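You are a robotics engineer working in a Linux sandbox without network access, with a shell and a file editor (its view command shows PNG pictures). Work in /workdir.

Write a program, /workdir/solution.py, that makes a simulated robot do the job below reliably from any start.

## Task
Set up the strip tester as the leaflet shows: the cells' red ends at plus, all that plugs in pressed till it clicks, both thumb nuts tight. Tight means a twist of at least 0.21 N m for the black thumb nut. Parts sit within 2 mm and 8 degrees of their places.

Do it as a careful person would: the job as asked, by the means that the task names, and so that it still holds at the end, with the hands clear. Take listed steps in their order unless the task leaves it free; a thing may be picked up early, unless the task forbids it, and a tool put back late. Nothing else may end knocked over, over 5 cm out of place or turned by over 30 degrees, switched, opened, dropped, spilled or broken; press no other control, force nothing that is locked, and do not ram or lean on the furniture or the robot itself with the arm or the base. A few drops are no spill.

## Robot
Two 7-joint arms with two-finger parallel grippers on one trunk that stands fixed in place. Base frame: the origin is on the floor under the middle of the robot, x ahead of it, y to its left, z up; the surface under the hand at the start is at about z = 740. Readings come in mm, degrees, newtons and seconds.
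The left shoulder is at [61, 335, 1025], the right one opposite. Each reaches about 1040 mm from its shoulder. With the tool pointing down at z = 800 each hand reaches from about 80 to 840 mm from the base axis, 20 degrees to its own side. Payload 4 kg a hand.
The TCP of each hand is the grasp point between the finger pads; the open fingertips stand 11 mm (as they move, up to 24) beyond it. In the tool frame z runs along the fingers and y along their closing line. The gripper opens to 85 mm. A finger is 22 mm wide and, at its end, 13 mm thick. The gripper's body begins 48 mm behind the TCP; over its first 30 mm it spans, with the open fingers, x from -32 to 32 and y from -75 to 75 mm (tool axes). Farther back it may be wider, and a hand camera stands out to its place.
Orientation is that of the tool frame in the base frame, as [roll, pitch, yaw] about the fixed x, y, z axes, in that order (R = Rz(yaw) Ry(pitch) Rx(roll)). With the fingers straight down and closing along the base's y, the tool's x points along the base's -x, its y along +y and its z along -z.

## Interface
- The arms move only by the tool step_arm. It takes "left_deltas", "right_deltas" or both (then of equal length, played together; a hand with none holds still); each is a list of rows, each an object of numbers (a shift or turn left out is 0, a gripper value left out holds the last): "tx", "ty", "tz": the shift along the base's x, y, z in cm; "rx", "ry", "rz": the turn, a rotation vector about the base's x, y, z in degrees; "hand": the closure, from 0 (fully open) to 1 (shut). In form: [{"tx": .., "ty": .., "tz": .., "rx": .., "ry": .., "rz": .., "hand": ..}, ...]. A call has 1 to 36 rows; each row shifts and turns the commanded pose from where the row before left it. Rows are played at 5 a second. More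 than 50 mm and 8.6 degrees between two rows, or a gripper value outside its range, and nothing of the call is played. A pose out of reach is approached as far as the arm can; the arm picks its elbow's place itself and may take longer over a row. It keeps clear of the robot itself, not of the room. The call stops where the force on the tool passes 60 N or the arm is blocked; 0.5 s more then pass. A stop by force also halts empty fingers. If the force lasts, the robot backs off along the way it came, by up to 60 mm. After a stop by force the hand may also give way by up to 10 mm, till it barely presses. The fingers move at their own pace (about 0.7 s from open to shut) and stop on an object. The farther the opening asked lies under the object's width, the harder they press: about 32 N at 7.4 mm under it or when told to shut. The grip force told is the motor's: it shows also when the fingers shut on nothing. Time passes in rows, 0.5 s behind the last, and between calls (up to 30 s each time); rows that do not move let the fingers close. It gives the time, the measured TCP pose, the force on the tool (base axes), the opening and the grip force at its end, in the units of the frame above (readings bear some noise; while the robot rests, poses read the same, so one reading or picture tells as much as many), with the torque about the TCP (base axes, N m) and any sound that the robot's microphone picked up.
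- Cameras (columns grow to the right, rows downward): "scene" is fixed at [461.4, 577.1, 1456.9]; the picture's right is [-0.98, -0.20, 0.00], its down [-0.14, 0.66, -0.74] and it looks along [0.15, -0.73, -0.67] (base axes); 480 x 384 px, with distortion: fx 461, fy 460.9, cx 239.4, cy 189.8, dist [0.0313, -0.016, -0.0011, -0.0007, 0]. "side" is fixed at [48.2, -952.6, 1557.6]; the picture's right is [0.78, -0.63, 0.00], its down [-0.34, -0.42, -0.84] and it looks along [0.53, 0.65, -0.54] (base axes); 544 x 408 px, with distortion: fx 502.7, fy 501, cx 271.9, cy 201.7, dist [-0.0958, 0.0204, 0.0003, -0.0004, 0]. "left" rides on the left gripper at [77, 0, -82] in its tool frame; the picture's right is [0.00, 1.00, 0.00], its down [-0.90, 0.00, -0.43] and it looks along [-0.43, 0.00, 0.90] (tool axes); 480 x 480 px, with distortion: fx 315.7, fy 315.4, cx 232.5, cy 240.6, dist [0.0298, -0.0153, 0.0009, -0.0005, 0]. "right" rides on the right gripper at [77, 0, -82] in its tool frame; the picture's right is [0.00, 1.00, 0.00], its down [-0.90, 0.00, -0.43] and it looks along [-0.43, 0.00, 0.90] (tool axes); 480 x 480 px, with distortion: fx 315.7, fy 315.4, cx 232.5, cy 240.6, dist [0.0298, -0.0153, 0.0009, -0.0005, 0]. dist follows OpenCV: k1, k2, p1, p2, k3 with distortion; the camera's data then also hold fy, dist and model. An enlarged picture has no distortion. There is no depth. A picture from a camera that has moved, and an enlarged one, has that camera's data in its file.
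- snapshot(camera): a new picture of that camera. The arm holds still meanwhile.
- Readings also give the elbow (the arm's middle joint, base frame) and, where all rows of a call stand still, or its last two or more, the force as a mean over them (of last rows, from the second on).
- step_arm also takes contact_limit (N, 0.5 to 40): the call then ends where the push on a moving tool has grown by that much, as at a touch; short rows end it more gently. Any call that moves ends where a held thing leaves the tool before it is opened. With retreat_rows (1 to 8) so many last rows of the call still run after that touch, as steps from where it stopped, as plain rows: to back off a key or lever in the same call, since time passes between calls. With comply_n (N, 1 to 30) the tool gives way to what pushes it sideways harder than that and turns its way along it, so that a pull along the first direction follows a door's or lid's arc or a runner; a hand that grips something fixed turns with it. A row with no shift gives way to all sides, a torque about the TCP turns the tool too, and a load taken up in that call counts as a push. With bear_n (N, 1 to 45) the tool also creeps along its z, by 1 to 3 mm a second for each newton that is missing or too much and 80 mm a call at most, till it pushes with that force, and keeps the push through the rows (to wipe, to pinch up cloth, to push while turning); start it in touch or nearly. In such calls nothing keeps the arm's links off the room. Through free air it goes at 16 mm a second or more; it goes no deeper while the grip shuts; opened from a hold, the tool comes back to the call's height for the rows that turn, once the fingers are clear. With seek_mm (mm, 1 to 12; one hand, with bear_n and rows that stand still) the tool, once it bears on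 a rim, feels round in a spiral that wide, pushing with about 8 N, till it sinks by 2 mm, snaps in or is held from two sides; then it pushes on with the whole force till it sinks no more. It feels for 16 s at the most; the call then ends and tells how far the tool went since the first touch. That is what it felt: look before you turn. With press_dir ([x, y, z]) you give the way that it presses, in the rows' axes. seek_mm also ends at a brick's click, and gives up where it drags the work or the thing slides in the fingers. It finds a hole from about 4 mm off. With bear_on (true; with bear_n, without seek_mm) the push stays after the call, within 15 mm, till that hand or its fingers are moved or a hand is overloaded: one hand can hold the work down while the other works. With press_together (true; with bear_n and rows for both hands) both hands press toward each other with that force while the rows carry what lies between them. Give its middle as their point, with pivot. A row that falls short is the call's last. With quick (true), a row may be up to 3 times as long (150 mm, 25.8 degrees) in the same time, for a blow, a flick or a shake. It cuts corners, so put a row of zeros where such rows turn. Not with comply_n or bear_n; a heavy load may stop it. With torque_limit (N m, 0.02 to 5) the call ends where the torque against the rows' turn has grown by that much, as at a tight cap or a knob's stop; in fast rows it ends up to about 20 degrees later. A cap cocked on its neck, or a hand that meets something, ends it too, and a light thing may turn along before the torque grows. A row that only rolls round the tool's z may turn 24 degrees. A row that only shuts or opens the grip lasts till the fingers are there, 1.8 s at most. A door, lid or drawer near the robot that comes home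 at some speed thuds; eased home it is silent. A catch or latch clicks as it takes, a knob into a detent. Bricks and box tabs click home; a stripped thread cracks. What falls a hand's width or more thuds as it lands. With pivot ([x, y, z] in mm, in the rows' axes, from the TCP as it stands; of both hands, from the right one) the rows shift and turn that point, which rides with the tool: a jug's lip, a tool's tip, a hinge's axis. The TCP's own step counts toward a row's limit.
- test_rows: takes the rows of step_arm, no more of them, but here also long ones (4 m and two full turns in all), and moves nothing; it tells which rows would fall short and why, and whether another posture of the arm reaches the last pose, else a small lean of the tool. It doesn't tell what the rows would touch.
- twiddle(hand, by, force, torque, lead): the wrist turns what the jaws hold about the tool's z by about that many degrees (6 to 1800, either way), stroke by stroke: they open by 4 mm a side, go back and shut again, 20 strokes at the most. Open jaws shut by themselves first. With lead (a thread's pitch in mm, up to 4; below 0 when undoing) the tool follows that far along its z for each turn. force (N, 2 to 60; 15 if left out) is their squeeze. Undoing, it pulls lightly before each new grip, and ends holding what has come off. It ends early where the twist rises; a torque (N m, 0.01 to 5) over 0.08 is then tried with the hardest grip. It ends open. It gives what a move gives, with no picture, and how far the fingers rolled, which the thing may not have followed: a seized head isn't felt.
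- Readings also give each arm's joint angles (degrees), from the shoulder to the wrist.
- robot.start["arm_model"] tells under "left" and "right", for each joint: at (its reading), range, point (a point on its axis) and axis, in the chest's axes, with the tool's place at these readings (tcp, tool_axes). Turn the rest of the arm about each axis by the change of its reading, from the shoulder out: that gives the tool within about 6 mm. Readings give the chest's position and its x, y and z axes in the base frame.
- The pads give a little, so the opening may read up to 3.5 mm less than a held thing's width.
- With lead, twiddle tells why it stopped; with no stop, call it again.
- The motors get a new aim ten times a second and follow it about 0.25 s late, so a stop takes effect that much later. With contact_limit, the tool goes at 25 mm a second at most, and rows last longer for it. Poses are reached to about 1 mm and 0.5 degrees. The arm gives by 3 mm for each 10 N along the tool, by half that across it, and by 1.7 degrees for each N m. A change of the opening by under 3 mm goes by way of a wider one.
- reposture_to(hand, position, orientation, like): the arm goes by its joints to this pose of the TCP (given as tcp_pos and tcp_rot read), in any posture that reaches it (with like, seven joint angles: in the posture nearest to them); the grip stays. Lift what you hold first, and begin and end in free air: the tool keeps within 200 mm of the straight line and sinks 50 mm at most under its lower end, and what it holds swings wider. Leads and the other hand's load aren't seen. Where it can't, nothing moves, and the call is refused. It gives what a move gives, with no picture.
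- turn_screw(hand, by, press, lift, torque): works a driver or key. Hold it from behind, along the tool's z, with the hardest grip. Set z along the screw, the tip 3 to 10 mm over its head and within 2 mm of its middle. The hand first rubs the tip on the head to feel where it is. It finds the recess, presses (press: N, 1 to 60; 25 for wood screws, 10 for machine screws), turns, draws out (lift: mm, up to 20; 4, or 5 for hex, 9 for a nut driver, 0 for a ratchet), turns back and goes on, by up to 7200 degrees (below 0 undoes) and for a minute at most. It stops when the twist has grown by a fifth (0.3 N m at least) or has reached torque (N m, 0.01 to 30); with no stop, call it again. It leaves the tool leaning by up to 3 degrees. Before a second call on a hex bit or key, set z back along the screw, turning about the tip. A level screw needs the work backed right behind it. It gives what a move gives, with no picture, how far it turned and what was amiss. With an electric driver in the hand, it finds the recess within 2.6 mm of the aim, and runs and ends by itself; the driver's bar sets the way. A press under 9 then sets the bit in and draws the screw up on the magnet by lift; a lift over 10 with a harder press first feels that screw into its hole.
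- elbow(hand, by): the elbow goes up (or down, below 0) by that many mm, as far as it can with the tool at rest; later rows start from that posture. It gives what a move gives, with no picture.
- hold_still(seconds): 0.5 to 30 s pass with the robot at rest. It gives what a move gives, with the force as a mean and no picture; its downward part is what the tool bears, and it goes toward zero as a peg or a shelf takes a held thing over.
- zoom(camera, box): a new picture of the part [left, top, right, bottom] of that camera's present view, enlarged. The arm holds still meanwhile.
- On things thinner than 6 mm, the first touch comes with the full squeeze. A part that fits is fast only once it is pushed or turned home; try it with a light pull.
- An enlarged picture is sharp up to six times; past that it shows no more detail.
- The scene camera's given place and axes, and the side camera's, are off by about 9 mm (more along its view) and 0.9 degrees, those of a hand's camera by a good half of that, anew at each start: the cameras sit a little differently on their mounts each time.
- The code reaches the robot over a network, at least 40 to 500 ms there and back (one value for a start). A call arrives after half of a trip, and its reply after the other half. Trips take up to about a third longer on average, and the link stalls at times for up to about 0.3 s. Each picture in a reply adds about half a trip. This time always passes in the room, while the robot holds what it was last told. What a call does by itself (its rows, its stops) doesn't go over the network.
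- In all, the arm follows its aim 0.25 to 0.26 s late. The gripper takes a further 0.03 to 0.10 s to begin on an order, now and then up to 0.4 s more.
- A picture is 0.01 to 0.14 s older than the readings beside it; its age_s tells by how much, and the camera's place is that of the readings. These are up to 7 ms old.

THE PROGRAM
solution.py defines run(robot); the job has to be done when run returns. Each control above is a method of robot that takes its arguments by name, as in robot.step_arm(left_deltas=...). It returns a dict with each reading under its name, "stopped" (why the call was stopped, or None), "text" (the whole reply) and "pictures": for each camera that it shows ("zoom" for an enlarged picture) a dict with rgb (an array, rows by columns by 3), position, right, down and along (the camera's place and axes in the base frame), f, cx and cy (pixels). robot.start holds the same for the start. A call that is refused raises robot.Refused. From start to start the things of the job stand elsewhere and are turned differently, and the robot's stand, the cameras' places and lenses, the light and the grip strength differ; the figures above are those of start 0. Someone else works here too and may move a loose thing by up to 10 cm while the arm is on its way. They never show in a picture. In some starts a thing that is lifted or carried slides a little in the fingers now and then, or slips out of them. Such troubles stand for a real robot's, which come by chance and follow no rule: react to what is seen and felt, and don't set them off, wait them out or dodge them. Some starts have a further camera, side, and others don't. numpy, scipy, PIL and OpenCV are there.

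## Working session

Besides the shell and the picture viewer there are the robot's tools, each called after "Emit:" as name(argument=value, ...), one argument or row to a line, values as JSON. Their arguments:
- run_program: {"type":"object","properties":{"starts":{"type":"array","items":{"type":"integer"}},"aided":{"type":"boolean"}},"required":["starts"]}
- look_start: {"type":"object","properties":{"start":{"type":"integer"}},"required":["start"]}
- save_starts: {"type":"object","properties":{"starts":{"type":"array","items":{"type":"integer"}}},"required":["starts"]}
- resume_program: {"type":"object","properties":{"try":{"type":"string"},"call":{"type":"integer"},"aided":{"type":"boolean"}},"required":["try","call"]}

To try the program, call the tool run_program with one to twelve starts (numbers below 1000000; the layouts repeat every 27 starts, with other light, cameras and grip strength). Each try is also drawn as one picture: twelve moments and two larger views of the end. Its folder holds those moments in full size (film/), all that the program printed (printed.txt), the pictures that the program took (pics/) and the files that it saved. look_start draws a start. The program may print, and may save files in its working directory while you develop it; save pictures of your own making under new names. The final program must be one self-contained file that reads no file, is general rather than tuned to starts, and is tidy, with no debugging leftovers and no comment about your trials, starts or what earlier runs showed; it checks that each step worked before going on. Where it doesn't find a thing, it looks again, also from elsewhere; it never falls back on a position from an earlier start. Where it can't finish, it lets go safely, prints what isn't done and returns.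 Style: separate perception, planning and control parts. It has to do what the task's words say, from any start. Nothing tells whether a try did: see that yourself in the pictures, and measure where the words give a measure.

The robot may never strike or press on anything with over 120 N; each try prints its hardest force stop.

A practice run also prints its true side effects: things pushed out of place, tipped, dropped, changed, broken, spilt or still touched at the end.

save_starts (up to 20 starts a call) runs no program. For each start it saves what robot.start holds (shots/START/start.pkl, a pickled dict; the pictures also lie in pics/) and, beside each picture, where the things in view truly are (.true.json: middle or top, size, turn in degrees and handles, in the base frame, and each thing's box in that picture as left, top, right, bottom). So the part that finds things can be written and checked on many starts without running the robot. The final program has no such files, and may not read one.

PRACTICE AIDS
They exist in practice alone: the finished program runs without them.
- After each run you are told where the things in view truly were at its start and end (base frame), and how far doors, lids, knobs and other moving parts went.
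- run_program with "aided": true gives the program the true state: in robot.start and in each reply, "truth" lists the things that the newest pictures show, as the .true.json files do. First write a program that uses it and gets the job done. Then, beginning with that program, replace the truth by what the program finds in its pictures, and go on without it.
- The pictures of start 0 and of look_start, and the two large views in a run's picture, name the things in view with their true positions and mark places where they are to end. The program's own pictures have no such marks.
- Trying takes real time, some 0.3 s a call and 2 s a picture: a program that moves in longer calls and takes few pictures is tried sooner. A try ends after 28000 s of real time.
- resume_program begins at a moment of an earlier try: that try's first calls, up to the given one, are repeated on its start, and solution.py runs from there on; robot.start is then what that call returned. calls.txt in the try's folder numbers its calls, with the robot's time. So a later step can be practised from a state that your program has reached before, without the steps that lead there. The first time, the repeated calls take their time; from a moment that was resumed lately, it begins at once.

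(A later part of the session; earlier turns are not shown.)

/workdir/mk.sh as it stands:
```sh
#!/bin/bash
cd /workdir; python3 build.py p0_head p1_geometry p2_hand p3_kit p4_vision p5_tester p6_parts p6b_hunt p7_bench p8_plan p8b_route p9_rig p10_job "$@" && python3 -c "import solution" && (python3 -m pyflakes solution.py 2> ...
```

```bash
cd /workdir && ./mk.sh x_debug x_pop && cat src/x_debug.py && cat ev.sh sh.sh
```

```text
import pickle,time,traceback,sys
np.set_printoptions(suppress=True,precision=1,linewidth=250,floatmode='fixed')
class D:
    f=None;cap=2100;over=False;t=0.;hunts=[];plans=[];views=[];fits=[];depth=0;job=None;truth=None
def P(*a):
    if D.f: print(f'{D.t:6.1f}'+' '*D.depth,*a,file=D.f,flush=True)
def ps(p): y,l=yaw_and_lean(p.R);return f'{p.p} y{y:.0f} l{l.round().astype(int)}'
def dv(a,b,R=np.eye(3)): return f'{(a.p-b.p)@R}{turn_vector(a.R@b.R.T)@R}'
def desc(x):
    if isinstance(x,Arm):return x.name[0].upper()
    if isinstance(x,Part):return f'<{x.kind.name} {x.centre} t{x.pose.tilt:.0f} h{x.pose.heading:.0f} s{x.score:.2f}>'
    if isinstance(x,Kind):return x.name
    if isinstance(x,Move):return f'<move {x.cost:.1f} {desc(x.arm)} {desc(x.part)} pick {ps(x.pick)} w{x.width:.0f} to {x.goal and x.goal.p} {"fit" if x.fitting else "STAGE"}>'
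    if isinstance(x,Pose):return f'{x.p}'
    if isinstance(x,(tuple,)):return ' '.join(map(desc,x))
    if isinstance(x,(list,set,dict)):return f'[{len(x)}]'
    return str(x)
def trace(cls,name):
    f=getattr(cls,name)
    def g(self,*a,**k):
        P(name.upper(),*map(desc,a));D.depth+=1
        try: r=f(self,*a,**k)
        finally: D.depth-=1
        if r is not None or name=='take':P(name,'->',desc(r))
        return r
    setattr(cls,name,g)
for _n in('survey','search','take','insert','set_down','fit','press','tighten','scan','examine','verify','audit','park'): trace(Job,_n)
_call=Rig.call
def call(self,control,**k):
    r=_call(self,control,**k);D.t=r['t'];D.r=r
    if D.t>D.cap and not D.over: D.over=True;raise Trouble('practice time cap')
    if control!='step_arm':P(control.upper(),[a.joints for a in self.arms if a.name==k.get('hand')],r['stopped'])
    return r
Rig.call=call
_follow=Rig.follow
def follow(self,arm,poses,opening=None,**k):
    n=len(self.sounds);last=([arm.aim]+[p for p in poses if isinstance(p,Pose)])[-1];r=_follow(self,arm,poses,opening,**k)
    st=(r or '').replace("the force on the tool changed by as much as was asked; the commanded pose now lies on the row's line, as far along as the tool got",'TOUCH')[:110]
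    P('.',sys._getframe(1).f_code.co_name,desc(arm),len(poses),ps(arm.pose),'e',arm.pose.p-last.p,f'{arm.pose.gap(last)[1]:.1f}','F',arm.force,'T',(100*arm.torque).round().astype(int),f'w{arm.opening:.1f}/{arm.squeeze:.0f} sw{arm.swivel:.0f}',*[','.join(f'{j:.0f}' for j in arm.joints)]*(sys._getframe(1).f_code.co_name in('travel','glide')),*[f'{a}={b}' for a,b in k.items() if a!='press_dir'],'STOP:'*bool(r)+st,*['HEARD:'+s for s in self.sounds[n:]])
    return r
Rig.follow=follow
_picture=Rig.picture
def picture(self,arm,*a):
    v=_picture(self,arm,*a);v.n=len(D.views)
    D.views.append(dict(jpg=cv2.imencode('.jpg',v.rgb,[cv2.IMWRITE_JPEG_QUALITY,96,cv2.IMWRITE_JPEG_SAMPLING_FACTOR,cv2.IMWRITE_JPEG_SAMPLING_FACTOR_444])[1],told=(v.told.p,v.told.R),f=v.focal[0],c=v.centre,arm=arm.name,reading=(arm.pose.p,arm.pose.R),w=arm.opening,t=D.t,by=sys._getframe(1).f_code.co_name));return v
Rig.picture=picture
_refit=refit
def refit(part,views,blockers,spread,reaches,axes=np.eye(3)):
    r=_refit(part,views,blockers,spread,reaches,axes);by=sys._getframe(1).f_code.co_name
    if by!='settle':
        P('~',by,part.kind.name,f'v{views[0].n}',f's{r.score:.2f} c{colour_fit(r,views):.2f}',f'{(r.centre-part.centre)@axes}{turn_vector(r.pose.R@part.pose.R.T)@axes}')
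        D.fits.append(dict(v=[v.n for v in views],kind=part.kind.name,a=(part.pose.p,part.pose.R),b=(r.pose.p,r.pose.R),s=r.score,by=by,step=sys._getframe(2).f_code.co_name))
    return r
_sih=seen_in_hand
def seen_in_hand(held,view):
    r=_sih(held,view);a,b=view.tool@held.pose,view.tool@r.pose;kind=held.kind
    P('~ inhand',kind.name,f'v{view.n} s{r.score:.2f}',f'{r.centre-held.centre}{turn_vector(r.pose.R@held.pose.R.T)}')
    D.fits.append(dict(v=[view.n],kind=kind.name,a=(a.p,a.R),b=(b.p,b.R),s=r.score,by='inhand',step='bring'));return r
def snap(b): return dict(T=(b.tester.pose.p,b.tester.pose.R),clutter=cv2.imencode('.png',b.clutter.astype('u2'))[1],extent=b.extent,**{k:[(p.kind.name,p.pose.p,p.pose.R) for p in getattr(b,k)] for k in('fixtures','loose','fitted')})
_lik=likeliest
def likeliest(kind,views,centre,reach,ground,known,guesses=()):
    t=time.process_time();r=_lik(kind,views,centre,reach,ground,known,guesses);P(f'hunt#{len(D.hunts)} v{views[0].n if views else -1}+{len(views)} r{reach} {time.process_time()-t:.0f}s',*map(desc,r[:3]))
    D.hunts.append(dict(kind=kind.name,v=[v.n for v in views],centre=centre,reach=reach,bench=snap(D.job.bench),guesses=[(g.p,g.R) for g in guesses],found=[(p.pose.p,p.pose.R,p.score) for p in r]));return r
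_best=best_move
def best_move(*a):
    t=time.process_time();r=_best(*a);P(f'plan#{len(D.plans)} {time.process_time()-t:.1f}s');D.plans.append(dict(bench=snap(a[0]),kind=a[2][0].kind.name,goals=[(g.p,g.R) for g in a[3]]));return r
_find=find_parts
def find_parts(views,*a):
    t=time.process_time();r=_find(views,*a);P(f'find v{views[0].n}+{len(views)} {time.process_time()-t:.1f}s',*map(desc,r));return r
_init=Job.__init__
def init(self,robot): _init(self,robot);D.job=self
Job.__init__=init
_run=run
def run(robot):
    D.f=open('log.txt','w')
    try: _run(robot)
    except Exception: P(traceback.format_exc());print(traceback.format_exc()[-700:])
    j=D.job;b=j.bench;print('fitted',b and len(b.fitted),'t',D.t,'drops',getattr(D,'drops',0))
    pickle.dump(dict(views=D.views,fits=D.fits,hunts=D.hunts,plans=D.plans,arms={a.name:((a.camera.p,a.camera.R),a.camera_offset,a.white) for a in j.arms},bench=b and snap(b)),open('log.pkl','wb'))
#!/bin/bash
# ev.sh START t0 t1 [pattern]: events only
d=$(ls -d runs/*_start$1 | tail -1)
awk -v a=${2:-0} -v b=${3:-99999} '$1+0>=a && $1+0<=b' $d/log.txt | grep -E "${4:-DROP|STAGE|SEARCH|hunt|VERIFY|verify|PRESS|False|None|left the tool|Trace|Error|pop|thud}" | sed -E 's/ +/ /g; s/\[ /[/g; s/\.[0-9]( |\])/\1/g; s/probe |spacer |sample |press |thumb |end //g' | cut -c1-${5:-170}
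#!/bin/bash
# sh.sh run t0 t1
d=$(ls -d runs/*_start$1 | tail -1); [ -d "runs/$1" ] && d=runs/$1
awk -v a=$2 -v b=$3 '$1+0>=a && $1+0<=b' $d/log.txt | grep -v 'contact_limit=6 *$' | sed -E 's/stopped in row ([0-9]+) \((left|right) hand\):/r\1/; s/contact_limit/cl/; s/ +/ /g; s/\[ /[/g; s/\]\[[-0-9. ]*\] F/] F/' | cut -c1-${4:-190}
```

Emit:
run_program(
  starts=[166],
)

```text
start 166: the program ran to its end; ended at 1584 s after 654 calls; force stops 0; side effects: none; picture: runs/022_start166/film.png
truly, at the start (base frame, mm): white end stop middle [418.0, 40.0, 756.0], turned 139.0 degrees; spacer sleeve middle [633.0, -254.0, 756.0], turned 92.0 degrees; white end stop middle [673.0, 264.0, 756.0], turned -53.0 degrees; spacer sleeve middle [538.0, -51.0, 756.0], turned -69.0 degrees; sample strip middle [483.0, -61.0, 755.0], turned -90.0 degrees; clear press plate middle [485.0, 150.0, 756.0], turned -90.0 degrees; brown probe block middle [410.0, 247.0, 752.0], turned -56.0 degrees; brown probe block middle [544.0, 234.0, 752.0], turned -67.0 degrees; brown probe block middle [600.0, 284.0, 752.0], turned -51.0 degrees; brown probe block middle [421.0, 109.0, 752.0], turned 148.0 degrees; brown probe block middle [372.0, 112.0, 752.0], turned -90.0 degrees; brown probe block middle [603.0, 197.0, 752.0], turned 55.0 degrees; black thumb nut middle [692.0, -217.0, 747.0], turned 4.0 degrees; black thumb nut middle [781.0, -233.0, 747.0], turned 176.0 degrees; teal round cell middle [389.0, -194.0, 747.0], turned 138.0 degrees; teal round cell middle [620.0, -185.0, 747.0], turned 103.0 degrees
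truly, at the end (base frame, mm): white end stop middle [660.0, 79.0, 790.0], turned 90.0 degrees; spacer sleeve middle [659.0, -95.0, 790.0], turned 110.0 degrees; white end stop middle [659.0, -60.0, 790.0], turned -90.0 degrees; spacer sleeve middle [660.0, 114.0, 790.0], turned -139.0 degrees; sample strip middle [659.0, 9.0, 803.0], turned -90.0 degrees; clear press plate middle [660.0, 11.0, 811.0], turned -90.0 degrees; brown probe block middle [659.0, -22.0, 788.0], turned 90.0 degrees; brown probe block middle [659.0, -43.0, 788.0], turned 91.0 degrees; brown probe block middle [659.0, 20.0, 788.0], turned -90.0 degrees; brown probe block middle [659.0, 41.0, 788.0], turned 90.0 degrees; brown probe block middle [659.0, 62.0, 788.0], turned 90.0 degrees; brown probe block middle [659.0, -1.0, 788.0], turned 90.0 degrees; black thumb nut middle [659.0, -94.0, 822.0], turned -1.0 degrees; black thumb nut middle [659.0, 114.0, 822.0], turned 143.0 degrees; teal round cell middle [581.0, 48.0, 784.0], turned -90.0 degrees; teal round cell middle [581.0, 114.0, 785.0], turned -90.0 degrees
fitted 20 t 1584.1 drops 0
```

```bash
cd /workdir && ./ev.sh 166 0 9999 'STAGE|SEARCH|hunt|VERIFY|verify|PRESS|False|None|left the tool|Trace|Error|pop|thud|advance|press |SET_DOWN' 200 | head -80
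```

```text
 52 find v0+12 32.6s <relay [413 -119 758] t0 h108 s0.90> <plate [484 150 755] t2 h90 s0.89> <red lamp [460 -282 753] t0 h-3 s0.88> <stop [672 264 756] t0 h-52 s0.86> <nut [692 -217 747] t0 h0 s0.85> 
 174 . slide L 15 [633 19 813] y90 l[0 0] e [-15 -1 0] 0 F [-2 0 2] T [-2 0 -1] w0.1/19 sw6 contact_limit=10 STOP:stopped in row 9 (left hand): TOUCH HEARD:pop
 176 PRESS <block [659 -0 787] t0 h-0 s1.00>
 184 PRESS <block [659 20 787] t0 h-0 s1.00>
 190 PRESS <block [659 41 787] t0 h-0 s1.00>
 276 . travel L 18 [632 16 848] y-85 l[0 0] e [-26 63 0] 5 F [-0 -0 0] T [9 -4 -1] w0.0/20 sw40 45,62,46,52,-40,80,-105 STOP:stopped in row 13 (left hand): the held thing left the tool; the commanded 
 278 SEARCH block [632 17 853]
 293 hunt#0 v34+4 r160 18s <block [613 66 782] t89 h15 s0.66> <block [653 -18 806] t7 h1 s0.33>
 322 hunt#1 v38+4 r12 12s <block [613 66 783] t90 h16 s0.82>
 322 TAKE <move 15 L <block [613 66 783] t90 h16 s0.82> pick [612 69 809] y16 l[14 4] w22 to None STAGE>
 363 SET_DOWN L <block [7 -3 24] t91 h180 s0.81> None
 385 hunt#2 v43+4 r35 10s <block [409 -36 749] t90 h16 s0.93>
 448 . slide R 15 [632 -21 811] y-90 l[0 0] e [-16 -0 -0] 0 F [-0 -0 0] T [2 1 -3] w0.1/19 sw4 contact_limit=6 STOP:stopped in row 7 (right hand): TOUCH HEARD:pop
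 450 PRESS <block [659 -0 787] t0 h-0 s1.00>
 464 PRESS <block [659 20 787] t0 h-0 s1.00>
 470 PRESS <block [659 -21 787] t0 h-0 s1.00>
 483 PRESS <block [659 -42 787] t0 h-0 s1.00>
 506 . slide R 3 [417 41 801] y139 l[-8 6] e [-1 0 0] 0 F [-0 0 -0] T [2 -2 -3] w0.0/20 sw23 STOP:stopped in row 3 (right hand): the held thing left the tool; the commanded pose is now the measured on
 508 SEARCH stop [413 43 807]
 519 hunt#3 v51+4 r160 25s <stop [427 52 756] t0 h134 s0.85> <stop [557 43 792] t123 h-4 s0.32>
 555 hunt#4 v55+4 r12 11s <stop [427 52 756] t0 h134 s1.00>
 654 TAKE <move 6 L <strip [659 10 802] t0 h-90 s1.00> pick [659 10 822] y90 l[0 0] w34 to [485 -64 751] STAGE>
 670 SET_DOWN L <strip [-0 -0 19] t180 h0 s0.88> [485 -64 751]
 691 hunt#5 v71+4 r35 22s <strip [485 -64 754] t1 h-90 s0.76> <strip [485 -64 754] t1 h-90 s0.76> <strip [485 -64 754] t1 h-90 s0.76>
 691 PRESS <block [659 -0 787] t0 h-0 s1.00>
 722 PRESS <block [659 20 787] t0 h-0 s1.00>
 728 PRESS <block [659 41 787] t0 h-0 s1.00>
 734 PRESS <block [659 62 787] t0 h-0 s1.00>
 743 PRESS <block [659 -21 787] t0 h-0 s1.00>
 759 PRESS <block [659 -42 787] t0 h-0 s1.00>
 770 VERIFY <stop [659 -59 790] t0 h-90 s1.00>
 782 ~ verify stop v75 s0.99 c1.00 [-0 0 -0][0 -0 -0]
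 782 verify -> True
 782 VERIFY <stop [659 80 790] t0 h90 s1.00>
 794 ~ verify stop v79 s0.98 c1.00 [0 -0 -0][0 -0 -0]
 794 verify -> True
 887 TAKE <move 0 L <plate [484 150 755] t2 h90 s0.89> pick [484 150 770] y90 l[2 0] w48 to [659 10 807] fit>
 894 ~ sight plate v92 s0.99 c1.00 [0 -0 -0][0 0 0]
 902 take -> <plate [-0 0 14] t180 h180 s0.99>
 902 FIT L <plate [-0 0 14] t180 h180 s0.99> [659 10 807]
 905 ~ inhand plate v93 s1.00 [0 0 0][-0 -0 -0]
 905 INSERT L <plate [-0 0 15] t180 h180 s1.00> [659 9 826] [659 10 807]
 914 ~ sight plate v94 s0.89 c1.00 [0 0 -0][-0 -0 -0]
1283 insert -> False
1297 insert -> False
1299 SET_DOWN R <cell [-0 0 22] t172 h-180 s0.98>
1321 hunt#6 v110+4 r35 9s <cell [401 49 747] t75 h-90 s0.87>
1345 . still_holds R 2 [401 49 796] y-90 l[0 0] e [-0 0 -0] 0 F [0 -0 0] T [-5 4 0] w0.0/21 sw44 STOP:stopped in row 2 (right hand): the held thing left the tool; the commanded pose is now the measure
1346 SEARCH cell [401 48 802]
1360 hunt#7 v115+4 r160 17s <cell [407 48 747] t90 h-90 s0.76>
1390 hunt#8 v119+4 r12 9s <cell [407 48 747] t90 h-90 s0.90>
```

```bash
cd /workdir && ./sh.sh 166 1215 1300 230; echo; ./sh.sh 166 1400 1440 230
```

```text
1216.9 . park L 19 [379.7 470.7 1029.7] y70 l[0 0] e [-0.3 0.7 -0.3] 0.2 F [0.4 0.0 0.3] T [5 0 1] w37.7/0 sw5 
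1216.9 park -> True
1224.2 . travel R 29 [395.2 -188.0 853.2] y138 l[-5 -4] e [-0.0 0.6 -1.3] 0.4 F [0.8 0.2 -0.5] T [3 -1 1] w32.3/0 sw19 0,32,-34,111,23,50,-88 
1224.2 ~ sight cell v103 s0.88 c1.00 [0.4 -0.6 0.0][-0.0 -0.0 0.1]
1226.0 . travel R 3 [392.3 -190.6 793.8] y138 l[-5 -4] e [-0.0 0.4 -0.9] 0.3 F [0.9 0.2 -0.2] T [1 1 2] w32.3/0 sw17 4,38,-28,115,28,40,-93 
1228.5 . slide R 5 [391.5 -191.3 770.7] y138 l[-5 -3] e [0.8 1.6 0.9] 0.3 F [0.8 -0.6 0.3] T [-2 3 2] w32.3/0 sw18 cl=5 
1229.3 . slide R 1 [391.3 -192.4 769.4] y138 l[-5 -3] e [0.6 0.5 -0.4] 0.3 F [0.1 -0.3 0.5] T [1 -2 4] w32.3/0 sw18 cl=5 
1230.4 . take R 1 [391.5 -192.2 769.6] y138 l[-5 -3] e [0.6 0.5 -0.1] 0.2 F [-0.7 0.4 1.2] T [2 0 4] w13.8/25 sw18 
1231.6 . slide R 3 [391.0 -192.3 775.4] y138 l[-5 -3] e [-0.2 0.2 -0.2] 0.1 F [0.7 0.3 -0.3] T [0 0 1] w13.8/25 sw19 cl=12 
1232.9 . slide R 3 [390.7 -192.6 797.9] y138 l[-5 -3] e [-0.4 -0.2 0.4] 0.1 F [-0.1 -0.4 -0.3] T [0 -4 1] w13.8/25 sw18 
1232.9 take -> <cell [-0.2 1.1 22.0] t180 h180 s0.88>
1232.9 FIT R <cell [-0.2 1.1 22.0] t180 h180 s0.88> [581.1 49.6 784.0]
1238.3 . travel R 21 [581.9 50.3 835.6] y-90 l[0 0] e [0.8 0.5 -0.7] 0.1 F [0.2 -0.2 0.0] T [0 -2 -1] w13.8/25 sw51 18,67,-56,53,51,80,30 
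1238.3 ~ inhand cell v104 s0.98 [-0.0 0.1 2.0][-0.0 1.9 -0.1]
1238.3 INSERT R <cell [-0.2 0.1 24.0] t178 h180 s0.98> [580.9 50.7 808.0] [581.1 49.6 784.0]
1240.8 . slide R 4 [581.6 51.5 823.5] y-90 l[0 -2] e [0.7 0.8 0.5] 0.2 F [0.3 -0.4 0.7] T [-3 2 1] w13.8/25 sw50 cl=4 
1242.8 . lower R 8 [581.1 48.8 812.5] y-90 l[0 -2] e [0.2 -1.9 7.5] 0.2 F [1.3 -3.3 0.3] T [-3 -2 -3] w13.8/25 sw53 cl=4 STOP:r6 TOUCH
1245.7 . seek R 3 [580.8 48.7 806.4] y-90 l[1 -2] e [-0.1 -0.6 -6.0] 0.7 F [0.3 -1.3 -0.5] T [-1 0 -2] w13.8/24 sw52 bear_n=10 seek_mm=4 STOP:r3 it sank and bears again, or is held from two sides; the commanded pose is now t HEARD
1247.4 . slide R 5 [580.8 48.7 806.4] y-90 l[1 -2] e [0.0 0.0 4.0] 0.0 F [-2.9 -1.4 5.9] T [-6 2 -2] w13.8/24 sw52 cl=8 
1247.4 insert -> True
1249.2 . release R 4 [580.2 49.0 818.6] y-90 l[1 -2] e [-0.2 0.4 -1.5] 0.1 F [-0.5 1.1 -0.2] T [0 2 1] w32.4/0 sw52 
1251.4 . travel R 5 [581.1 53.6 893.0] y-90 l[0 -2] e [0.2 0.9 0.1] 0.1 F [-0.1 -1.0 -1.0] T [2 2 2] w32.0/0 sw52 21,64,-56,45,49,89,33 
1251.4 ~ sight cell v105 s0.87 c0.87 [-0.0 -0.1 0.0][-0.0 -0.0 0.3]
1251.4 plan#20 2.4s
1251.4 TAKE <move 1.7 R <cell [619.8 -184.5 747.3] t5 h103 s0.64> pick [618.4 -185.7 769.4] y103 l[4 3] w14 to [581.1 115.6 784.0] fit>
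1260.6 . travel R 25 [614.4 -189.6 853.2] y103 l[4 3] e [-0.2 -0.8 -1.0] 0.3 F [0.3 -0.2 -0.2] T [1 2 3] w32.0/0 sw21 -2,46,-28,80,22,55,-106 
1260.6 ~ sight cell v106 s0.84 c0.92 [0.1 -0.3 0.0][-0.0 -0.0 -0.1]
1262.4 . travel R 3 [616.0 -186.4 793.1] y103 l[4 3] e [-0.7 -0.0 -1.2] 0.1 F [0.5 0.7 -0.4] T [-1 1 1] w32.0/0 sw22 -1,51,-26,82,25,48,-108 
1264.0 . slide R 5 [618.7 -185.2 768.5] y103 l[4 3] e [0.2 0.8 -0.9] 0.1 F [0.3 0.3 -0.1] T [0 -2 5] w32.0/0 sw21 cl=5 
1265.1 . take R 1 [618.8 -185.3 768.8] y103 l[4 3] e [0.2 0.4 -0.2] 0.1 F [1.1 -0.8 -0.7] T [0 -2 -1] w14.8/25 sw21 
1266.3 . slide R 3 [618.5 -186.1 775.0] y103 l[4 3] e [-0.2 -0.6 0.1] 0.1 F [0.0 -0.2 0.3] T [-3 1 1] w14.8/25 sw21 cl=12 
1267.6 . slide R 3 [618.5 -186.6 796.8] y103 l[4 3] e [-0.1 -0.8 -0.2] 0.1 F [-0.1 0.5 -0.5] T [-4 4 2] w14.8/25 sw21 
1267.6 take -> <cell [0.6 0.4 21.5] t180 h-180 s0.84>
1267.6 FIT R <cell [0.6 0.4 21.5] t180 h-180 s0.84> [581.1 115.6 784.0]
1274.7 . travel R 29 [580.2 116.0 835.6] y-90 l[0 0] e [-0.9 0.9 -0.2] 0.1 F [0.5 0.7 0.3] T [4 -1 -1] w14.8/25 sw55 28,72,-57,37,53,86,32 
1274.7 ~ inhand cell v107 s0.99 [-0.2 0.2 2.5][-0.0 0.7 0.1]
1274.7 INSERT R <cell [0.4 0.2 24.0] t179 h-180 s0.99> [580.8 115.5 808.0] [581.1 115.6 784.0]
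1276.9 . slide R 4 [580.5 114.8 822.3] y-90 l[0 -1] e [-0.3 -0.7 -0.7] 0.3 F [0.6 0.9 -0.6] T [2 1 -1] w14.8/25 sw55 cl=4 
1278.9 . lower R 8 [581.5 115.4 816.4] y-90 l[0 -1] e [0.7 -0.1 11.4] 0.5 F [0.1 -1.9 0.7] T [-6 -1 1] w14.8/25 sw56 cl=4 STOP:r6 TOUCH
1281.8 . seek R 3 [580.7 113.7 807.3] y-89 l[1 -1] e [-0.8 -1.7 -9.1] 0.9 F [1.0 -1.4 -0.7] T [-2 -3 -1] w14.8/25 sw54 bear_n=10 seek_mm=4 STOP:r3 it sank and bears again, or is held from two sides; the commanded pose is now t
1283.7 . slide R 6 [580.8 113.8 807.2] y-89 l[1 -1] e [0.1 0.1 7.9] 0.1 F [-2.7 -2.9 9.9] T [-12 0 -3] w14.8/25 sw54 cl=16 
1283.7 insert -> False
1285.7 . slide R 7 [580.0 114.9 832.8] y-90 l[0 -1] e [-0.8 -0.6 -4.2] 0.1 F [-0.2 -0.5 0.5] T [2 3 -1] w14.8/25 sw54 
1287.1 . travel R 2 [580.9 115.9 837.5] y-90 l[0 -1] e [-0.2 0.4 -0.8] 0.1 F [0.2 0.0 -1.3] T [1 2 2] w14.8/24 sw54 29,72,-55,35,52,87,33 
1287.1 ~ inhand cell v108 s0.96 [-0.9 0.2 -1.3][-0.0 6.9 -0.1]
1289.2 . travel R 2 [580.6 118.9 836.8] y-90 l[0 -7] e [-0.1 -0.1 -0.1] 0.4 F [0.7 -0.4 -0.2] T [-1 1 1] w14.8/25 sw53 36,76,-52,22,54,96,37 
1289.2 ~ inhand cell v109 s0.98 [0.1 0.1 -0.1][0.0 0.0 0.1]
1289.2 INSERT R <cell [-0.5 0.3 22.6] t172 h-180 s0.98> [580.6 118.9 806.4] [581.1 115.6 784.0]
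1290.9 . slide R 4 [581.2 118.8 820.6] y-90 l[0 -7] e [0.6 -0.1 -0.8] 0.2 F [0.9 -0.9 0.5] T [-2 1 2] w14.8/25 sw52 cl=4 
1292.7 . lower R 8 [581.2 118.5 816.4] y-90 l[1 -7] e [0.6 -0.4 13.0] 0.6 F [-0.9 0.2 0.2] T [0 0 1] w14.8/25 sw52 cl=4 STOP:r6 TOUCH
1295.8 . seek R 3 [580.7 116.0 805.9] y-90 l[1 -7] e [-0.5 -2.5 -10.5] 0.3 F [0.3 -1.5 -0.1] T [1 -3 -2] w14.8/25 sw49 bear_n=10 seek_mm=4 STOP:r3 it sank and bears again, or is held from two sides; the commanded pose is now t
1297.6 . slide R 6 [580.7 116.1 805.7] y-90 l[1 -7] e [0.0 0.1 7.8] 0.2 F [-2.3 -2.2 10.3] T [-12 6 -3] w14.8/25 sw50 cl=16 
1297.6 insert -> False
1299.7 . slide R 7 [579.8 119.7 831.7] y-90 l[0 -7] e [-0.8 0.8 -3.7] 0.4 F [1.1 0.8 -0.1] T [1 -4 0] w14.8/25 sw51 
1299.7 SET_DOWN R <cell [-0.5 0.3 22.6] t172 h-180 s0.98>

1405.6 . travel R 12 [407.1 48.6 853.0] y-90 l[0 0] e [-0.3 -0.1 -0.5] 0.2 F [0.4 -0.5 0.5] T [3 -4 2] w32.7/0 sw39 20,50,-51,88,42,63,10 
1405.6 ~ sight cell v123 s0.89 c1.00 [0.2 0.3 0.0][-0.0 -0.0 0.0]
1407.5 . travel R 3 [407.3 48.7 793.1] y-90 l[0 0] e [-0.3 -0.3 -0.4] 0.1 F [-0.6 0.0 0.2] T [1 -1 1] w32.7/0 sw39 21,55,-48,90,46,57,7 
1409.1 . slide R 5 [406.6 49.2 767.5] y-90 l[0 0] e [-1.0 0.2 -1.0] 0.1 F [-0.1 -0.1 -0.9] T [-1 -4 -2] w32.7/0 sw37 cl=5 
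1410.4 . take R 1 [406.7 49.0 767.9] y-90 l[0 0] e [-0.5 -0.1 -0.2] 0.1 F [0.1 0.7 0.6] T [4 1 -1] w14.3/24 sw38 
1411.6 . slide R 3 [407.1 48.9 773.9] y-90 l[0 0] e [0.1 -0.2 -0.1] 0.0 F [0.1 -1.3 0.2] T [-3 1 1] w14.3/24 sw38 cl=12 
1412.9 . slide R 3 [407.8 48.6 796.3] y-90 l[0 0] e [0.8 -0.4 0.3] 0.1 F [0.1 -0.3 0.0] T [-1 2 1] w14.3/25 sw38 
1412.9 take -> <cell [0.0 0.9 20.9] t180 h-180 s0.89>
1412.9 FIT R <cell [0.0 0.9 20.9] t180 h-180 s0.89> [581.1 115.6 784.0]
1416.0 . travel R 10 [580.9 115.9 834.9] y-90 l[0 0] e [-0.2 0.3 -0.3] 0.1 F [0.0 0.2 -0.4] T [1 -1 2] w14.3/25 sw46 29,70,-46,37,43,84,35 
1416.0 ~ inhand cell v124 s1.00 [0.0 0.1 0.0][-0.0 2.0 -0.0]
1416.0 INSERT R <cell [0.1 0.1 20.9] t178 h180 s1.00> [581.0 116.3 804.9] [581.1 115.6 784.0]
1417.8 . slide R 4 [581.2 117.3 819.6] y-90 l[0 -2] e [0.2 1.0 -0.3] 0.1 F [0.6 0.4 0.3] T [-2 1 1] w14.3/25 sw44 cl=4 
1419.9 . lower R 8 [581.3 115.0 809.8] y-90 l[0 -2] e [0.3 -1.3 7.9] 0.1 F [0.7 0.1 0.2] T [-4 -3 -1] w14.3/24 sw42 cl=4 STOP:r7 TOUCH
1422.4 . seek R 3 [581.0 115.0 805.3] y-90 l[0 -2] e [-0.3 0.0 -4.5] 0.3 F [0.2 -1.6 0.3] T [-2 -1 1] w14.3/25 sw44 bear_n=10 seek_mm=4 STOP:r3 it sank and bears again, or is held from two sides; the commanded pose is now t HEARD:
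1424.0 . slide R 5 [581.0 115.0 805.3] y-90 l[0 -2] e [0.0 0.0 4.4] 0.1 F [-1.3 -2.3 6.8] T [-3 4 2] w14.3/25 sw44 cl=8 
1424.0 insert -> True
1425.8 . release R 4 [581.0 115.2 817.9] y-90 l[0 -2] e [0.1 0.4 -1.0] 0.1 F [-0.1 0.1 -0.3] T [2 0 0] w32.0/0 sw43 
1427.9 . travel R 5 [580.7 119.3 888.6] y-90 l[0 -2] e [-0.3 0.9 -1.3] 0.1 F [1.3 -0.4 0.1] T [0 0 -1] w32.0/0 sw45 34,69,-44,26,41,94,39 
1427.9 ~ sight cell v125 s0.93 c0.90 [-0.1 -1.0 0.0][0.0 -0.0 0.3]
1427.9 plan#23 2.2s
1427.9 TAKE <move 0.5 R <fuse [534.2 -134.8 752.2] t0 h88 s0.78> pick [530.2 -134.6 778.8] y178 l[0 0] w24 to [581.0 -3.9 775.0] fit>
1434.4 . travel R 13 [530.9 -135.5 863.9] y178 l[0 0] e [0.7 -0.9 0.1] 0.3 F [0.2 -0.4 0.7] T [2 -2 3] w42.2/0 sw22 4,42,-32,88,24,57,-44 
1434.4 ~ sight fuse v126 s1.00 c1.00 [0.0 -0.3 -0.0][-0.0 -0.0 -0.6]
1436.5 . travel R 4 [529.2 -135.4 803.3] y177 l[0 0] e [-1.0 -0.5 -0.5] 0.1 F [0.2 -0.4 -1.3] T [3 -1 -1] w42.2/0 sw22 5,47,-29,91,28,49,-48 
1438.2 . slide R 5 [530.9 -134.3 778.5] y177 l[0 0] e [0.7 0.6 -0.3] 0.1 F [-0.4 -0.5 -0.2] T [-2 1 2] w42.2/0 sw22 cl=5 
1439.5 . take R 1 [530.4 -134.3 779.4] y177 l[0 0] e [-0.1 0.4 0.7] 0.0 F [0.7 0.0 1.9] T [-4 -1 -1] w24.1/24 sw22 
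```

```bash
cd /workdir && ./sh.sh 166 174 197 200 | grep -E 'HEARD|PRESS|TOUCH'; ./sh.sh 166 448 492 200 | grep -E 'HEARD|PRESS|TOUCH'; ./sh.sh 166 690 770 200 | grep -E 'HEARD|PRESS|TOUCH'; ls -la --time-style=full-iso runs/022_start166 | head -20
```

```text
 174.2 . slide L 15 [633.2 19.6 813.3] y90 l[0 0] e [-15.8 -1.0 0.9] 0.2 F [-2.2 0.2 2.1] T [-2 0 -1] w0.1/19 sw6 cl=10 STOP:r9 TOUCH HEARD:pop
 176.9 PRESS <probe block [659.0 -0.4 787.5] t0 h-0 s1.00>
 184.9 PRESS <probe block [659.0 20.6 787.5] t0 h-0 s1.00>
 189.4 . slide L 11 [659.2 20.4 823.7] y165 l[0 0] e [0.2 -0.2 5.3] 0.2 F [-3.4 1.6 8.8] T [4 7 0] w0.1/15 sw18 cl=11 HEARD:snap
 190.7 PRESS <probe block [659.1 41.6 787.5] t0 h-0 s1.00>
 448.3 . slide R 15 [632.7 -21.5 811.9] y-90 l[0 0] e [-16.3 -0.1 -0.5] 0.3 F [-0.6 -0.2 0.6] T [2 1 -3] w0.1/19 sw4 cl=6 STOP:r7 TOUCH HEARD:pop
 450.8 PRESS <probe block [659.0 -0.4 787.5] t0 h-0 s1.00>
 464.3 PRESS <probe block [659.0 20.6 787.5] t0 h-0 s1.00>
 470.2 PRESS <probe block [659.0 -21.4 787.5] t0 h-0 s1.00>
 482.3 . slide R 11 [658.7 -21.8 823.5] y165 l[0 0] e [-0.3 -0.4 5.1] 0.1 F [-1.7 -1.4 6.7] T [-1 7 1] w0.1/16 sw27 cl=11 HEARD:snap
 483.5 PRESS <probe block [659.0 -42.4 787.5] t0 h-0 s1.00>
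 691.0 PRESS <probe block [659.0 -0.4 787.5] t0 h-0 s1.00>
 722.6 PRESS <probe block [659.0 20.6 787.5] t0 h-0 s1.00>
 728.4 PRESS <probe block [659.1 41.6 787.5] t0 h-0 s1.00>
 734.4 PRESS <probe block [659.1 62.6 787.5] t0 h-0 s1.00>
 743.6 PRESS <probe block [659.0 -21.4 787.5] t0 h-0 s1.00>
 759.9 PRESS <probe block [659.0 -42.4 787.5] t0 h-0 s1.00>
total 13216
drwxr-xr-x  4 agent agent     4096 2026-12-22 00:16:33.631339450 +0000 .
drwxr-xr-x 50 agent agent     4096 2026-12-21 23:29:50.835242854 +0000 ..
-rw-r--r--  1 agent agent    13255 1970-01-01 00:00:00.000000000 +0000 calls.txt
drwxr-xr-x  2 agent agent     4096 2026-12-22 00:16:33.163339434 +0000 film
-rw-r--r--  1 agent agent  1389165 1970-01-01 00:00:00.000000000 +0000 film.png
-rw-r--r--  1 agent agent 11857663 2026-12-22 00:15:28.847337217 +0000 log.pkl
-rw-r--r--  1 agent agent    93910 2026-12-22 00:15:28.763337214 +0000 log.txt
drwxr-xr-x  2 agent agent    12288 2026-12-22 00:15:25.055337087 +0000 pics
-rw-r--r--  1 agent agent       27 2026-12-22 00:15:28.763337214 +0000 printed.txt
-rw-r--r--  1 agent agent   137787 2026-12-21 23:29:50.849596856 +0000 solution.py
```

```bash
cd /workdir && for d in runs/01[6-9]* runs/02*; do awk '/INSERT . <cell/{on=1;print "--", FILENAME, $0; next} on&&/insert ->/{print $NF; on=0} on{print}' $d/log.txt; done | sed -E 's/runs\///; s/\/log.txt//; s/stopped in row ([0-9]+) \((left|right) hand\):/r\1/; s/contact_limit/cl/; s/ +/ /g; s/\[ /[/g; s/ T \[[^]]*\]//; s/sw[0-9]+//; s/it sank and bears again.*now t/SANK/; s/bear_n=10 seek_mm=4//' | cut -c1-150 | head -150
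```

```text
-- 019_start137 898.9 INSERT R <cell [1.2 0.0 22.0] t179 h-180 s0.91> [681.2 -1.3 806.1]
 902.5 . insert R 12 [682.1 -2.4 811.8] y-90 l[0 -1] e [0.9 -1.1 8.7] 0.2 F [-1.5 -1.6 2.3] w14.3/35  cl=4 STOP:r9 TOUCH
 904.9 . seek R 3 [681.3 -2.6 807.0] y-89 l[0 -1] e [-1.0 -0.4 -4.1] 0.7 F [0.1 -0.4 -0.4] w14.3/35   STOP:r3 SANK HEARD:snap
True
-- 019_start137 926.7 INSERT R <cell [-0.3 0.0 23.2] t0 h180 s0.99> [675.2 66.1 806.4]
 930.2 . insert R 11 [675.3 65.5 810.3] y-90 l[15 0] e [0.1 -0.6 6.9] 0.4 F [-0.3 -0.1 0.7] w14.5/35  cl=4 STOP:r11 TOUCH
 933.4 . seek R 3 [675.2 65.2 805.8] y-90 l[15 0] e [-0.1 -0.3 -4.5] 0.7 F [1.0 -0.2 -0.3] w14.5/35   STOP:r3 SANK HEARD:snap
True
-- 019_start142 1095.7 INSERT L <cell [-0.2 0.1 21.1] t178 h-0 s0.98> [581.0 164.4 805.1]
1098.6 . insert L 12 [580.6 164.0 809.7] y90 l[0 2] e [-0.4 -0.4 7.6] 0.2 F [1.7 -1.8 -0.2] w14.6/37  cl=4 STOP:r11 TOUCH
1101.2 . seek L 3 [580.9 163.8 805.4] y90 l[0 2] e [0.3 -0.2 -4.3] 0.3 F [1.4 -0.7 0.9] w14.6/38   STOP:r3 SANKh HEARD:snap
True
-- 019_start142 1124.2 INSERT L <cell [-1.1 0.2 25.0] t180 h-0 s0.98> [581.1 98.2 809.0]
1127.5 . insert L 11 [581.7 98.7 811.4] y90 l[0 0] e [0.6 0.5 5.4] 0.2 F [-0.1 -0.7 -1.1] w14.7/38  cl=4 STOP:r11 TOUCH
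1130.3 . seek L 3 [581.0 98.8 806.7] y90 l[0 0] e [-0.7 0.1 -4.7] 0.3 F [-0.5 -0.2 0.9] w14.7/38   STOP:r3 SANKh HEARD:snap
True
-- 020_start173 1042.0 INSERT R <cell [0.6 0.2 23.4] t175 h-0 s1.00> [681.2 -52.6 807.3] [681.0 -51.0 784.0]
1045.5 . insert R 12 [681.5 -53.5 812.8] y90 l[0 5] e [0.3 -0.9 8.5] 0.1 F [0.7 -0.3 -0.1] w14.1/25  cl=4 STOP:r10 TOUCH
1048.2 . seek R 3 [681.1 -53.4 809.2] y90 l[0 5] e [-0.4 0.1 -3.6] 0.2 F [0.5 0.8 0.6] w14.1/25   STOP:r3 SANK HEARD:snap
True
-- 020_start173 1070.4 INSERT R <cell [-0.1 0.2 22.0] t168 h-0 s0.99> [681.2 10.2 805.4] [681.0 15.0 784.0]
1074.0 . insert R 12 [681.6 9.8 811.0] y90 l[0 12] e [0.4 -0.4 8.6] 0.2 F [0.1 -0.2 0.1] w14.5/24  cl=4 STOP:r11 TOUCH
1076.8 . seek R 3 [681.2 9.5 806.0] y90 l[0 12] e [-0.4 -0.3 -5.0] 0.8 F [-0.8 -0.1 -0.5] w14.5/25   STOP:r3 SANK HEARD:snap
True
-- 020_start180 1154.8 INSERT L <cell [1.0 0.1 24.9] t178 h180 s0.97> [580.9 214.8 808.9] [581.0 215.0 784.0]
1159.9 . insert L 11 [581.5 214.6 812.3] y-90 l[0 -2] e [0.6 -0.2 6.4] 0.4 F [0.9 -0.6 -1.0] w14.2/35  cl=4 STOP:r10 TOUCH
1162.9 . seek L 3 [581.3 214.4 808.2] y-90 l[0 -2] e [-0.2 -0.2 -4.1] 0.2 F [-0.9 0.2 -0.7] w14.2/34   STOP:r3 SANKh HEARD:snap
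True
-- 020_start180 1192.6 INSERT L <cell [-0.8 0.1 21.9] t180 h180 s0.99> [580.9 149.9 805.9] [581.0 149.0 784.0]
1196.3 . insert L 12 [581.6 150.8 812.2] y-90 l[0 0] e [0.7 0.9 9.3] 0.2 F [0.2 0.5 0.2] w13.9/34  cl=4 STOP:r10 TOUCH
1204.3 . seek L 3 [581.6 151.0 808.0] y-91 l[0 -1] e [0.0 0.2 -4.2] 0.8 F [0.2 -1.2 -0.4] w13.9/35   STOP:r3 SANKh HEARD:snap
True
-- 020_start183 836.2 INSERT L <cell [0.4 -0.1 21.1] t176 h-0 s1.00> [681.5 48.6 805.1] [681.7 49.6 784.0]
 839.7 . insert L 12 [681.8 46.9 811.0] y90 l[0 3] e [0.3 -1.7 8.9] 0.5 F [-1.3 -0.9 0.1] w14.6/32  cl=4 STOP:r10 TOUCH
 842.7 . seek L 3 [681.0 47.1 807.2] y90 l[0 4] e [-0.8 0.2 -3.8] 0.6 F [-0.4 -0.8 -0.3] w14.6/32   STOP:r3 SANKh HEARD:snap
True
-- 020_start183 883.9 INSERT L <cell [-0.8 0.0 24.6] t171 h0 s0.87> [681.7 118.8 808.4] [681.6 115.6 784.0]
 887.3 . insert L 11 [681.2 118.7 811.1] y90 l[0 -10] e [-0.5 -0.1 5.7] 0.3 F [0.3 -0.7 0.0] w14.4/32  cl=4 STOP:r11 TOUCH
 890.4 . seek L 3 [681.0 118.7 806.0] y90 l[0 -10] e [-0.2 0.0 -5.1] 0.3 F [0.3 -0.6 -0.6] w14.4/32   STOP:r3 SANKh HEARD:snap
True
-- 020_start186 962.1 INSERT L <cell [0.1 -0.1 22.1] t176 h180 s0.99> [531.3 167.1 806.0] [531.2 165.7 784.0]
 964.8 . insert L 12 [531.3 165.7 812.3] y-90 l[0 -4] e [0.0 -1.4 9.3] 0.6 F [0.3 -2.5 -0.6] w13.9/36  cl=4 STOP:r10 TOUCH
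 967.4 . seek L 3 [531.2 165.5 807.1] y-90 l[0 -4] e [-0.1 -0.2 -5.2] 0.6 F [0.5 -2.4 -0.4] w13.9/36   STOP:r3 SANKh HEARD:snap
True
-- 020_start186 988.4 INSERT L <cell [-1.2 -0.0 25.4] t179 h-180 s1.00> [531.2 101.4 809.3] [531.2 99.7 784.0]
 991.4 . insert L 11 [531.6 99.4 813.9] y-90 l[0 -2] e [0.4 -2.0 7.6] 0.4 F [-0.9 -2.1 -0.5] w13.6/36  cl=4 STOP:r9 TOUCH
 994.6 . seek L 3 [531.0 99.3 808.5] y-90 l[0 -1] e [-0.6 -0.1 -5.4] 0.3 F [-0.2 -1.3 -0.3] w13.6/36   STOP:r3 SANKh HEARD:snap
True
-- 020_start188 862.5 INSERT R <cell [-0.3 -0.0 22.4] t10 h-0 s0.78> [631.0 95.3 806.0] [631.0 99.5 784.0]
 866.4 . insert R 12 [631.3 94.0 811.7] y90 l[0 10] e [0.3 -1.3 8.7] 0.4 F [-0.2 -2.3 0.7] w14.2/28  cl=4 STOP:r10 TOUCH
 869.4 . seek R 3 [631.0 93.6 805.7] y90 l[0 10] e [-0.3 -0.4 -6.0] 0.8 F [0.4 -1.4 0.8] w14.2/28   STOP:r3 SANK HEARD:snap
True
-- 020_start188 905.0 INSERT L <cell [0.3 0.1 22.5] t5 h0 s1.00> [631.2 164.0 806.4] [631.1 165.5 784.0]
 908.5 . insert L 12 [631.0 162.9 812.1] y90 l[0 4] e [-0.2 -1.1 8.7] 0.2 F [1.8 -3.0 -1.0] w13.4/28  cl=4 STOP:r11 TOUCH
 916.0 . seek L 3 [630.9 162.9 809.4] y90 l[0 4] e [0.2 -0.4 -3.0] 0.8 F [0.5 -1.0 0.5] w13.4/28   STOP:r3 SANKh HEARD:snap
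True
-- 022_start166 1238.3 INSERT R <cell [-0.2 0.1 24.0] t178 h180 s0.98> [580.9 50.7 808.0] [581.1 49.6 784.0]
1240.8 . slide R 4 [581.6 51.5 823.5] y-90 l[0 -2] e [0.7 0.8 0.5] 0.2 F [0.3 -0.4 0.7] w13.8/25  cl=4 
1242.8 . lower R 8 [581.1 48.8 812.5] y-90 l[0 -2] e [0.2 -1.9 7.5] 0.2 F [1.3 -3.3 0.3] w13.8/25  cl=4 STOP:r6 TOUCH
1245.7 . seek R 3 [580.8 48.7 806.4] y-90 l[1 -2] e [-0.1 -0.6 -6.0] 0.7 F [0.3 -1.3 -0.5] w13.8/24   STOP:r3 SANK HEARD:snap
1247.4 . slide R 5 [580.8 48.7 806.4] y-90 l[1 -2] e [0.0 0.0 4.0] 0.0 F [-2.9 -1.4 5.9] w13.8/24  cl=8 
True
-- 022_start166 1274.7 INSERT R <cell [0.4 0.2 24.0] t179 h-180 s0.99> [580.8 115.5 808.0] [581.1 115.6 784.0]
1276.9 . slide R 4 [580.5 114.8 822.3] y-90 l[0 -1] e [-0.3 -0.7 -0.7] 0.3 F [0.6 0.9 -0.6] w14.8/25  cl=4 
1278.9 . lower R 8 [581.5 115.4 816.4] y-90 l[0 -1] e [0.7 -0.1 11.4] 0.5 F [0.1 -1.9 0.7] w14.8/25  cl=4 STOP:r6 TOUCH
1281.8 . seek R 3 [580.7 113.7 807.3] y-89 l[1 -1] e [-0.8 -1.7 -9.1] 0.9 F [1.0 -1.4 -0.7] w14.8/25   STOP:r3 SANK
1283.7 . slide R 6 [580.8 113.8 807.2] y-89 l[1 -1] e [0.1 0.1 7.9] 0.1 F [-2.7 -2.9 9.9] w14.8/25  cl=16 
False
-- 022_start166 1289.2 INSERT R <cell [-0.5 0.3 22.6] t172 h-180 s0.98> [580.6 118.9 806.4] [581.1 115.6 784.0]
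1290.9 . slide R 4 [581.2 118.8 820.6] y-90 l[0 -7] e [0.6 -0.1 -0.8] 0.2 F [0.9 -0.9 0.5] w14.8/25  cl=4 
1292.7 . lower R 8 [581.2 118.5 816.4] y-90 l[1 -7] e [0.6 -0.4 13.0] 0.6 F [-0.9 0.2 0.2] w14.8/25  cl=4 STOP:r6 TOUCH
1295.8 . seek R 3 [580.7 116.0 805.9] y-90 l[1 -7] e [-0.5 -2.5 -10.5] 0.3 F [0.3 -1.5 -0.1] w14.8/25   STOP:r3 SANK
1297.6 . slide R 6 [580.7 116.1 805.7] y-90 l[1 -7] e [0.0 0.1 7.8] 0.2 F [-2.3 -2.2 10.3] w14.8/25  cl=16 
False
-- 022_start166 1416.0 INSERT R <cell [0.1 0.1 20.9] t178 h180 s1.00> [581.0 116.3 804.9] [581.1 115.6 784.0]
1417.8 . slide R 4 [581.2 117.3 819.6] y-90 l[0 -2] e [0.2 1.0 -0.3] 0.1 F [0.6 0.4 0.3] w14.3/25  cl=4 
1419.9 . lower R 8 [581.3 115.0 809.8] y-90 l[0 -2] e [0.3 -1.3 7.9] 0.1 F [0.7 0.1 0.2] w14.3/24  cl=4 STOP:r7 TOUCH
1422.4 . seek R 3 [581.0 115.0 805.3] y-90 l[0 -2] e [-0.3 0.0 -4.5] 0.3 F [0.2 -1.6 0.3] w14.3/25   STOP:r3 SANK HEARD:snap
1424.0 . slide R 5 [581.0 115.0 805.3] y-90 l[0 -2] e [0.0 0.0 4.4] 0.1 F [-1.3 -2.3 6.8] w14.3/25  cl=8 
Trueawk: fatal: cannot open file `runs/021_start186/log.txt' for reading: No such file or directory
```

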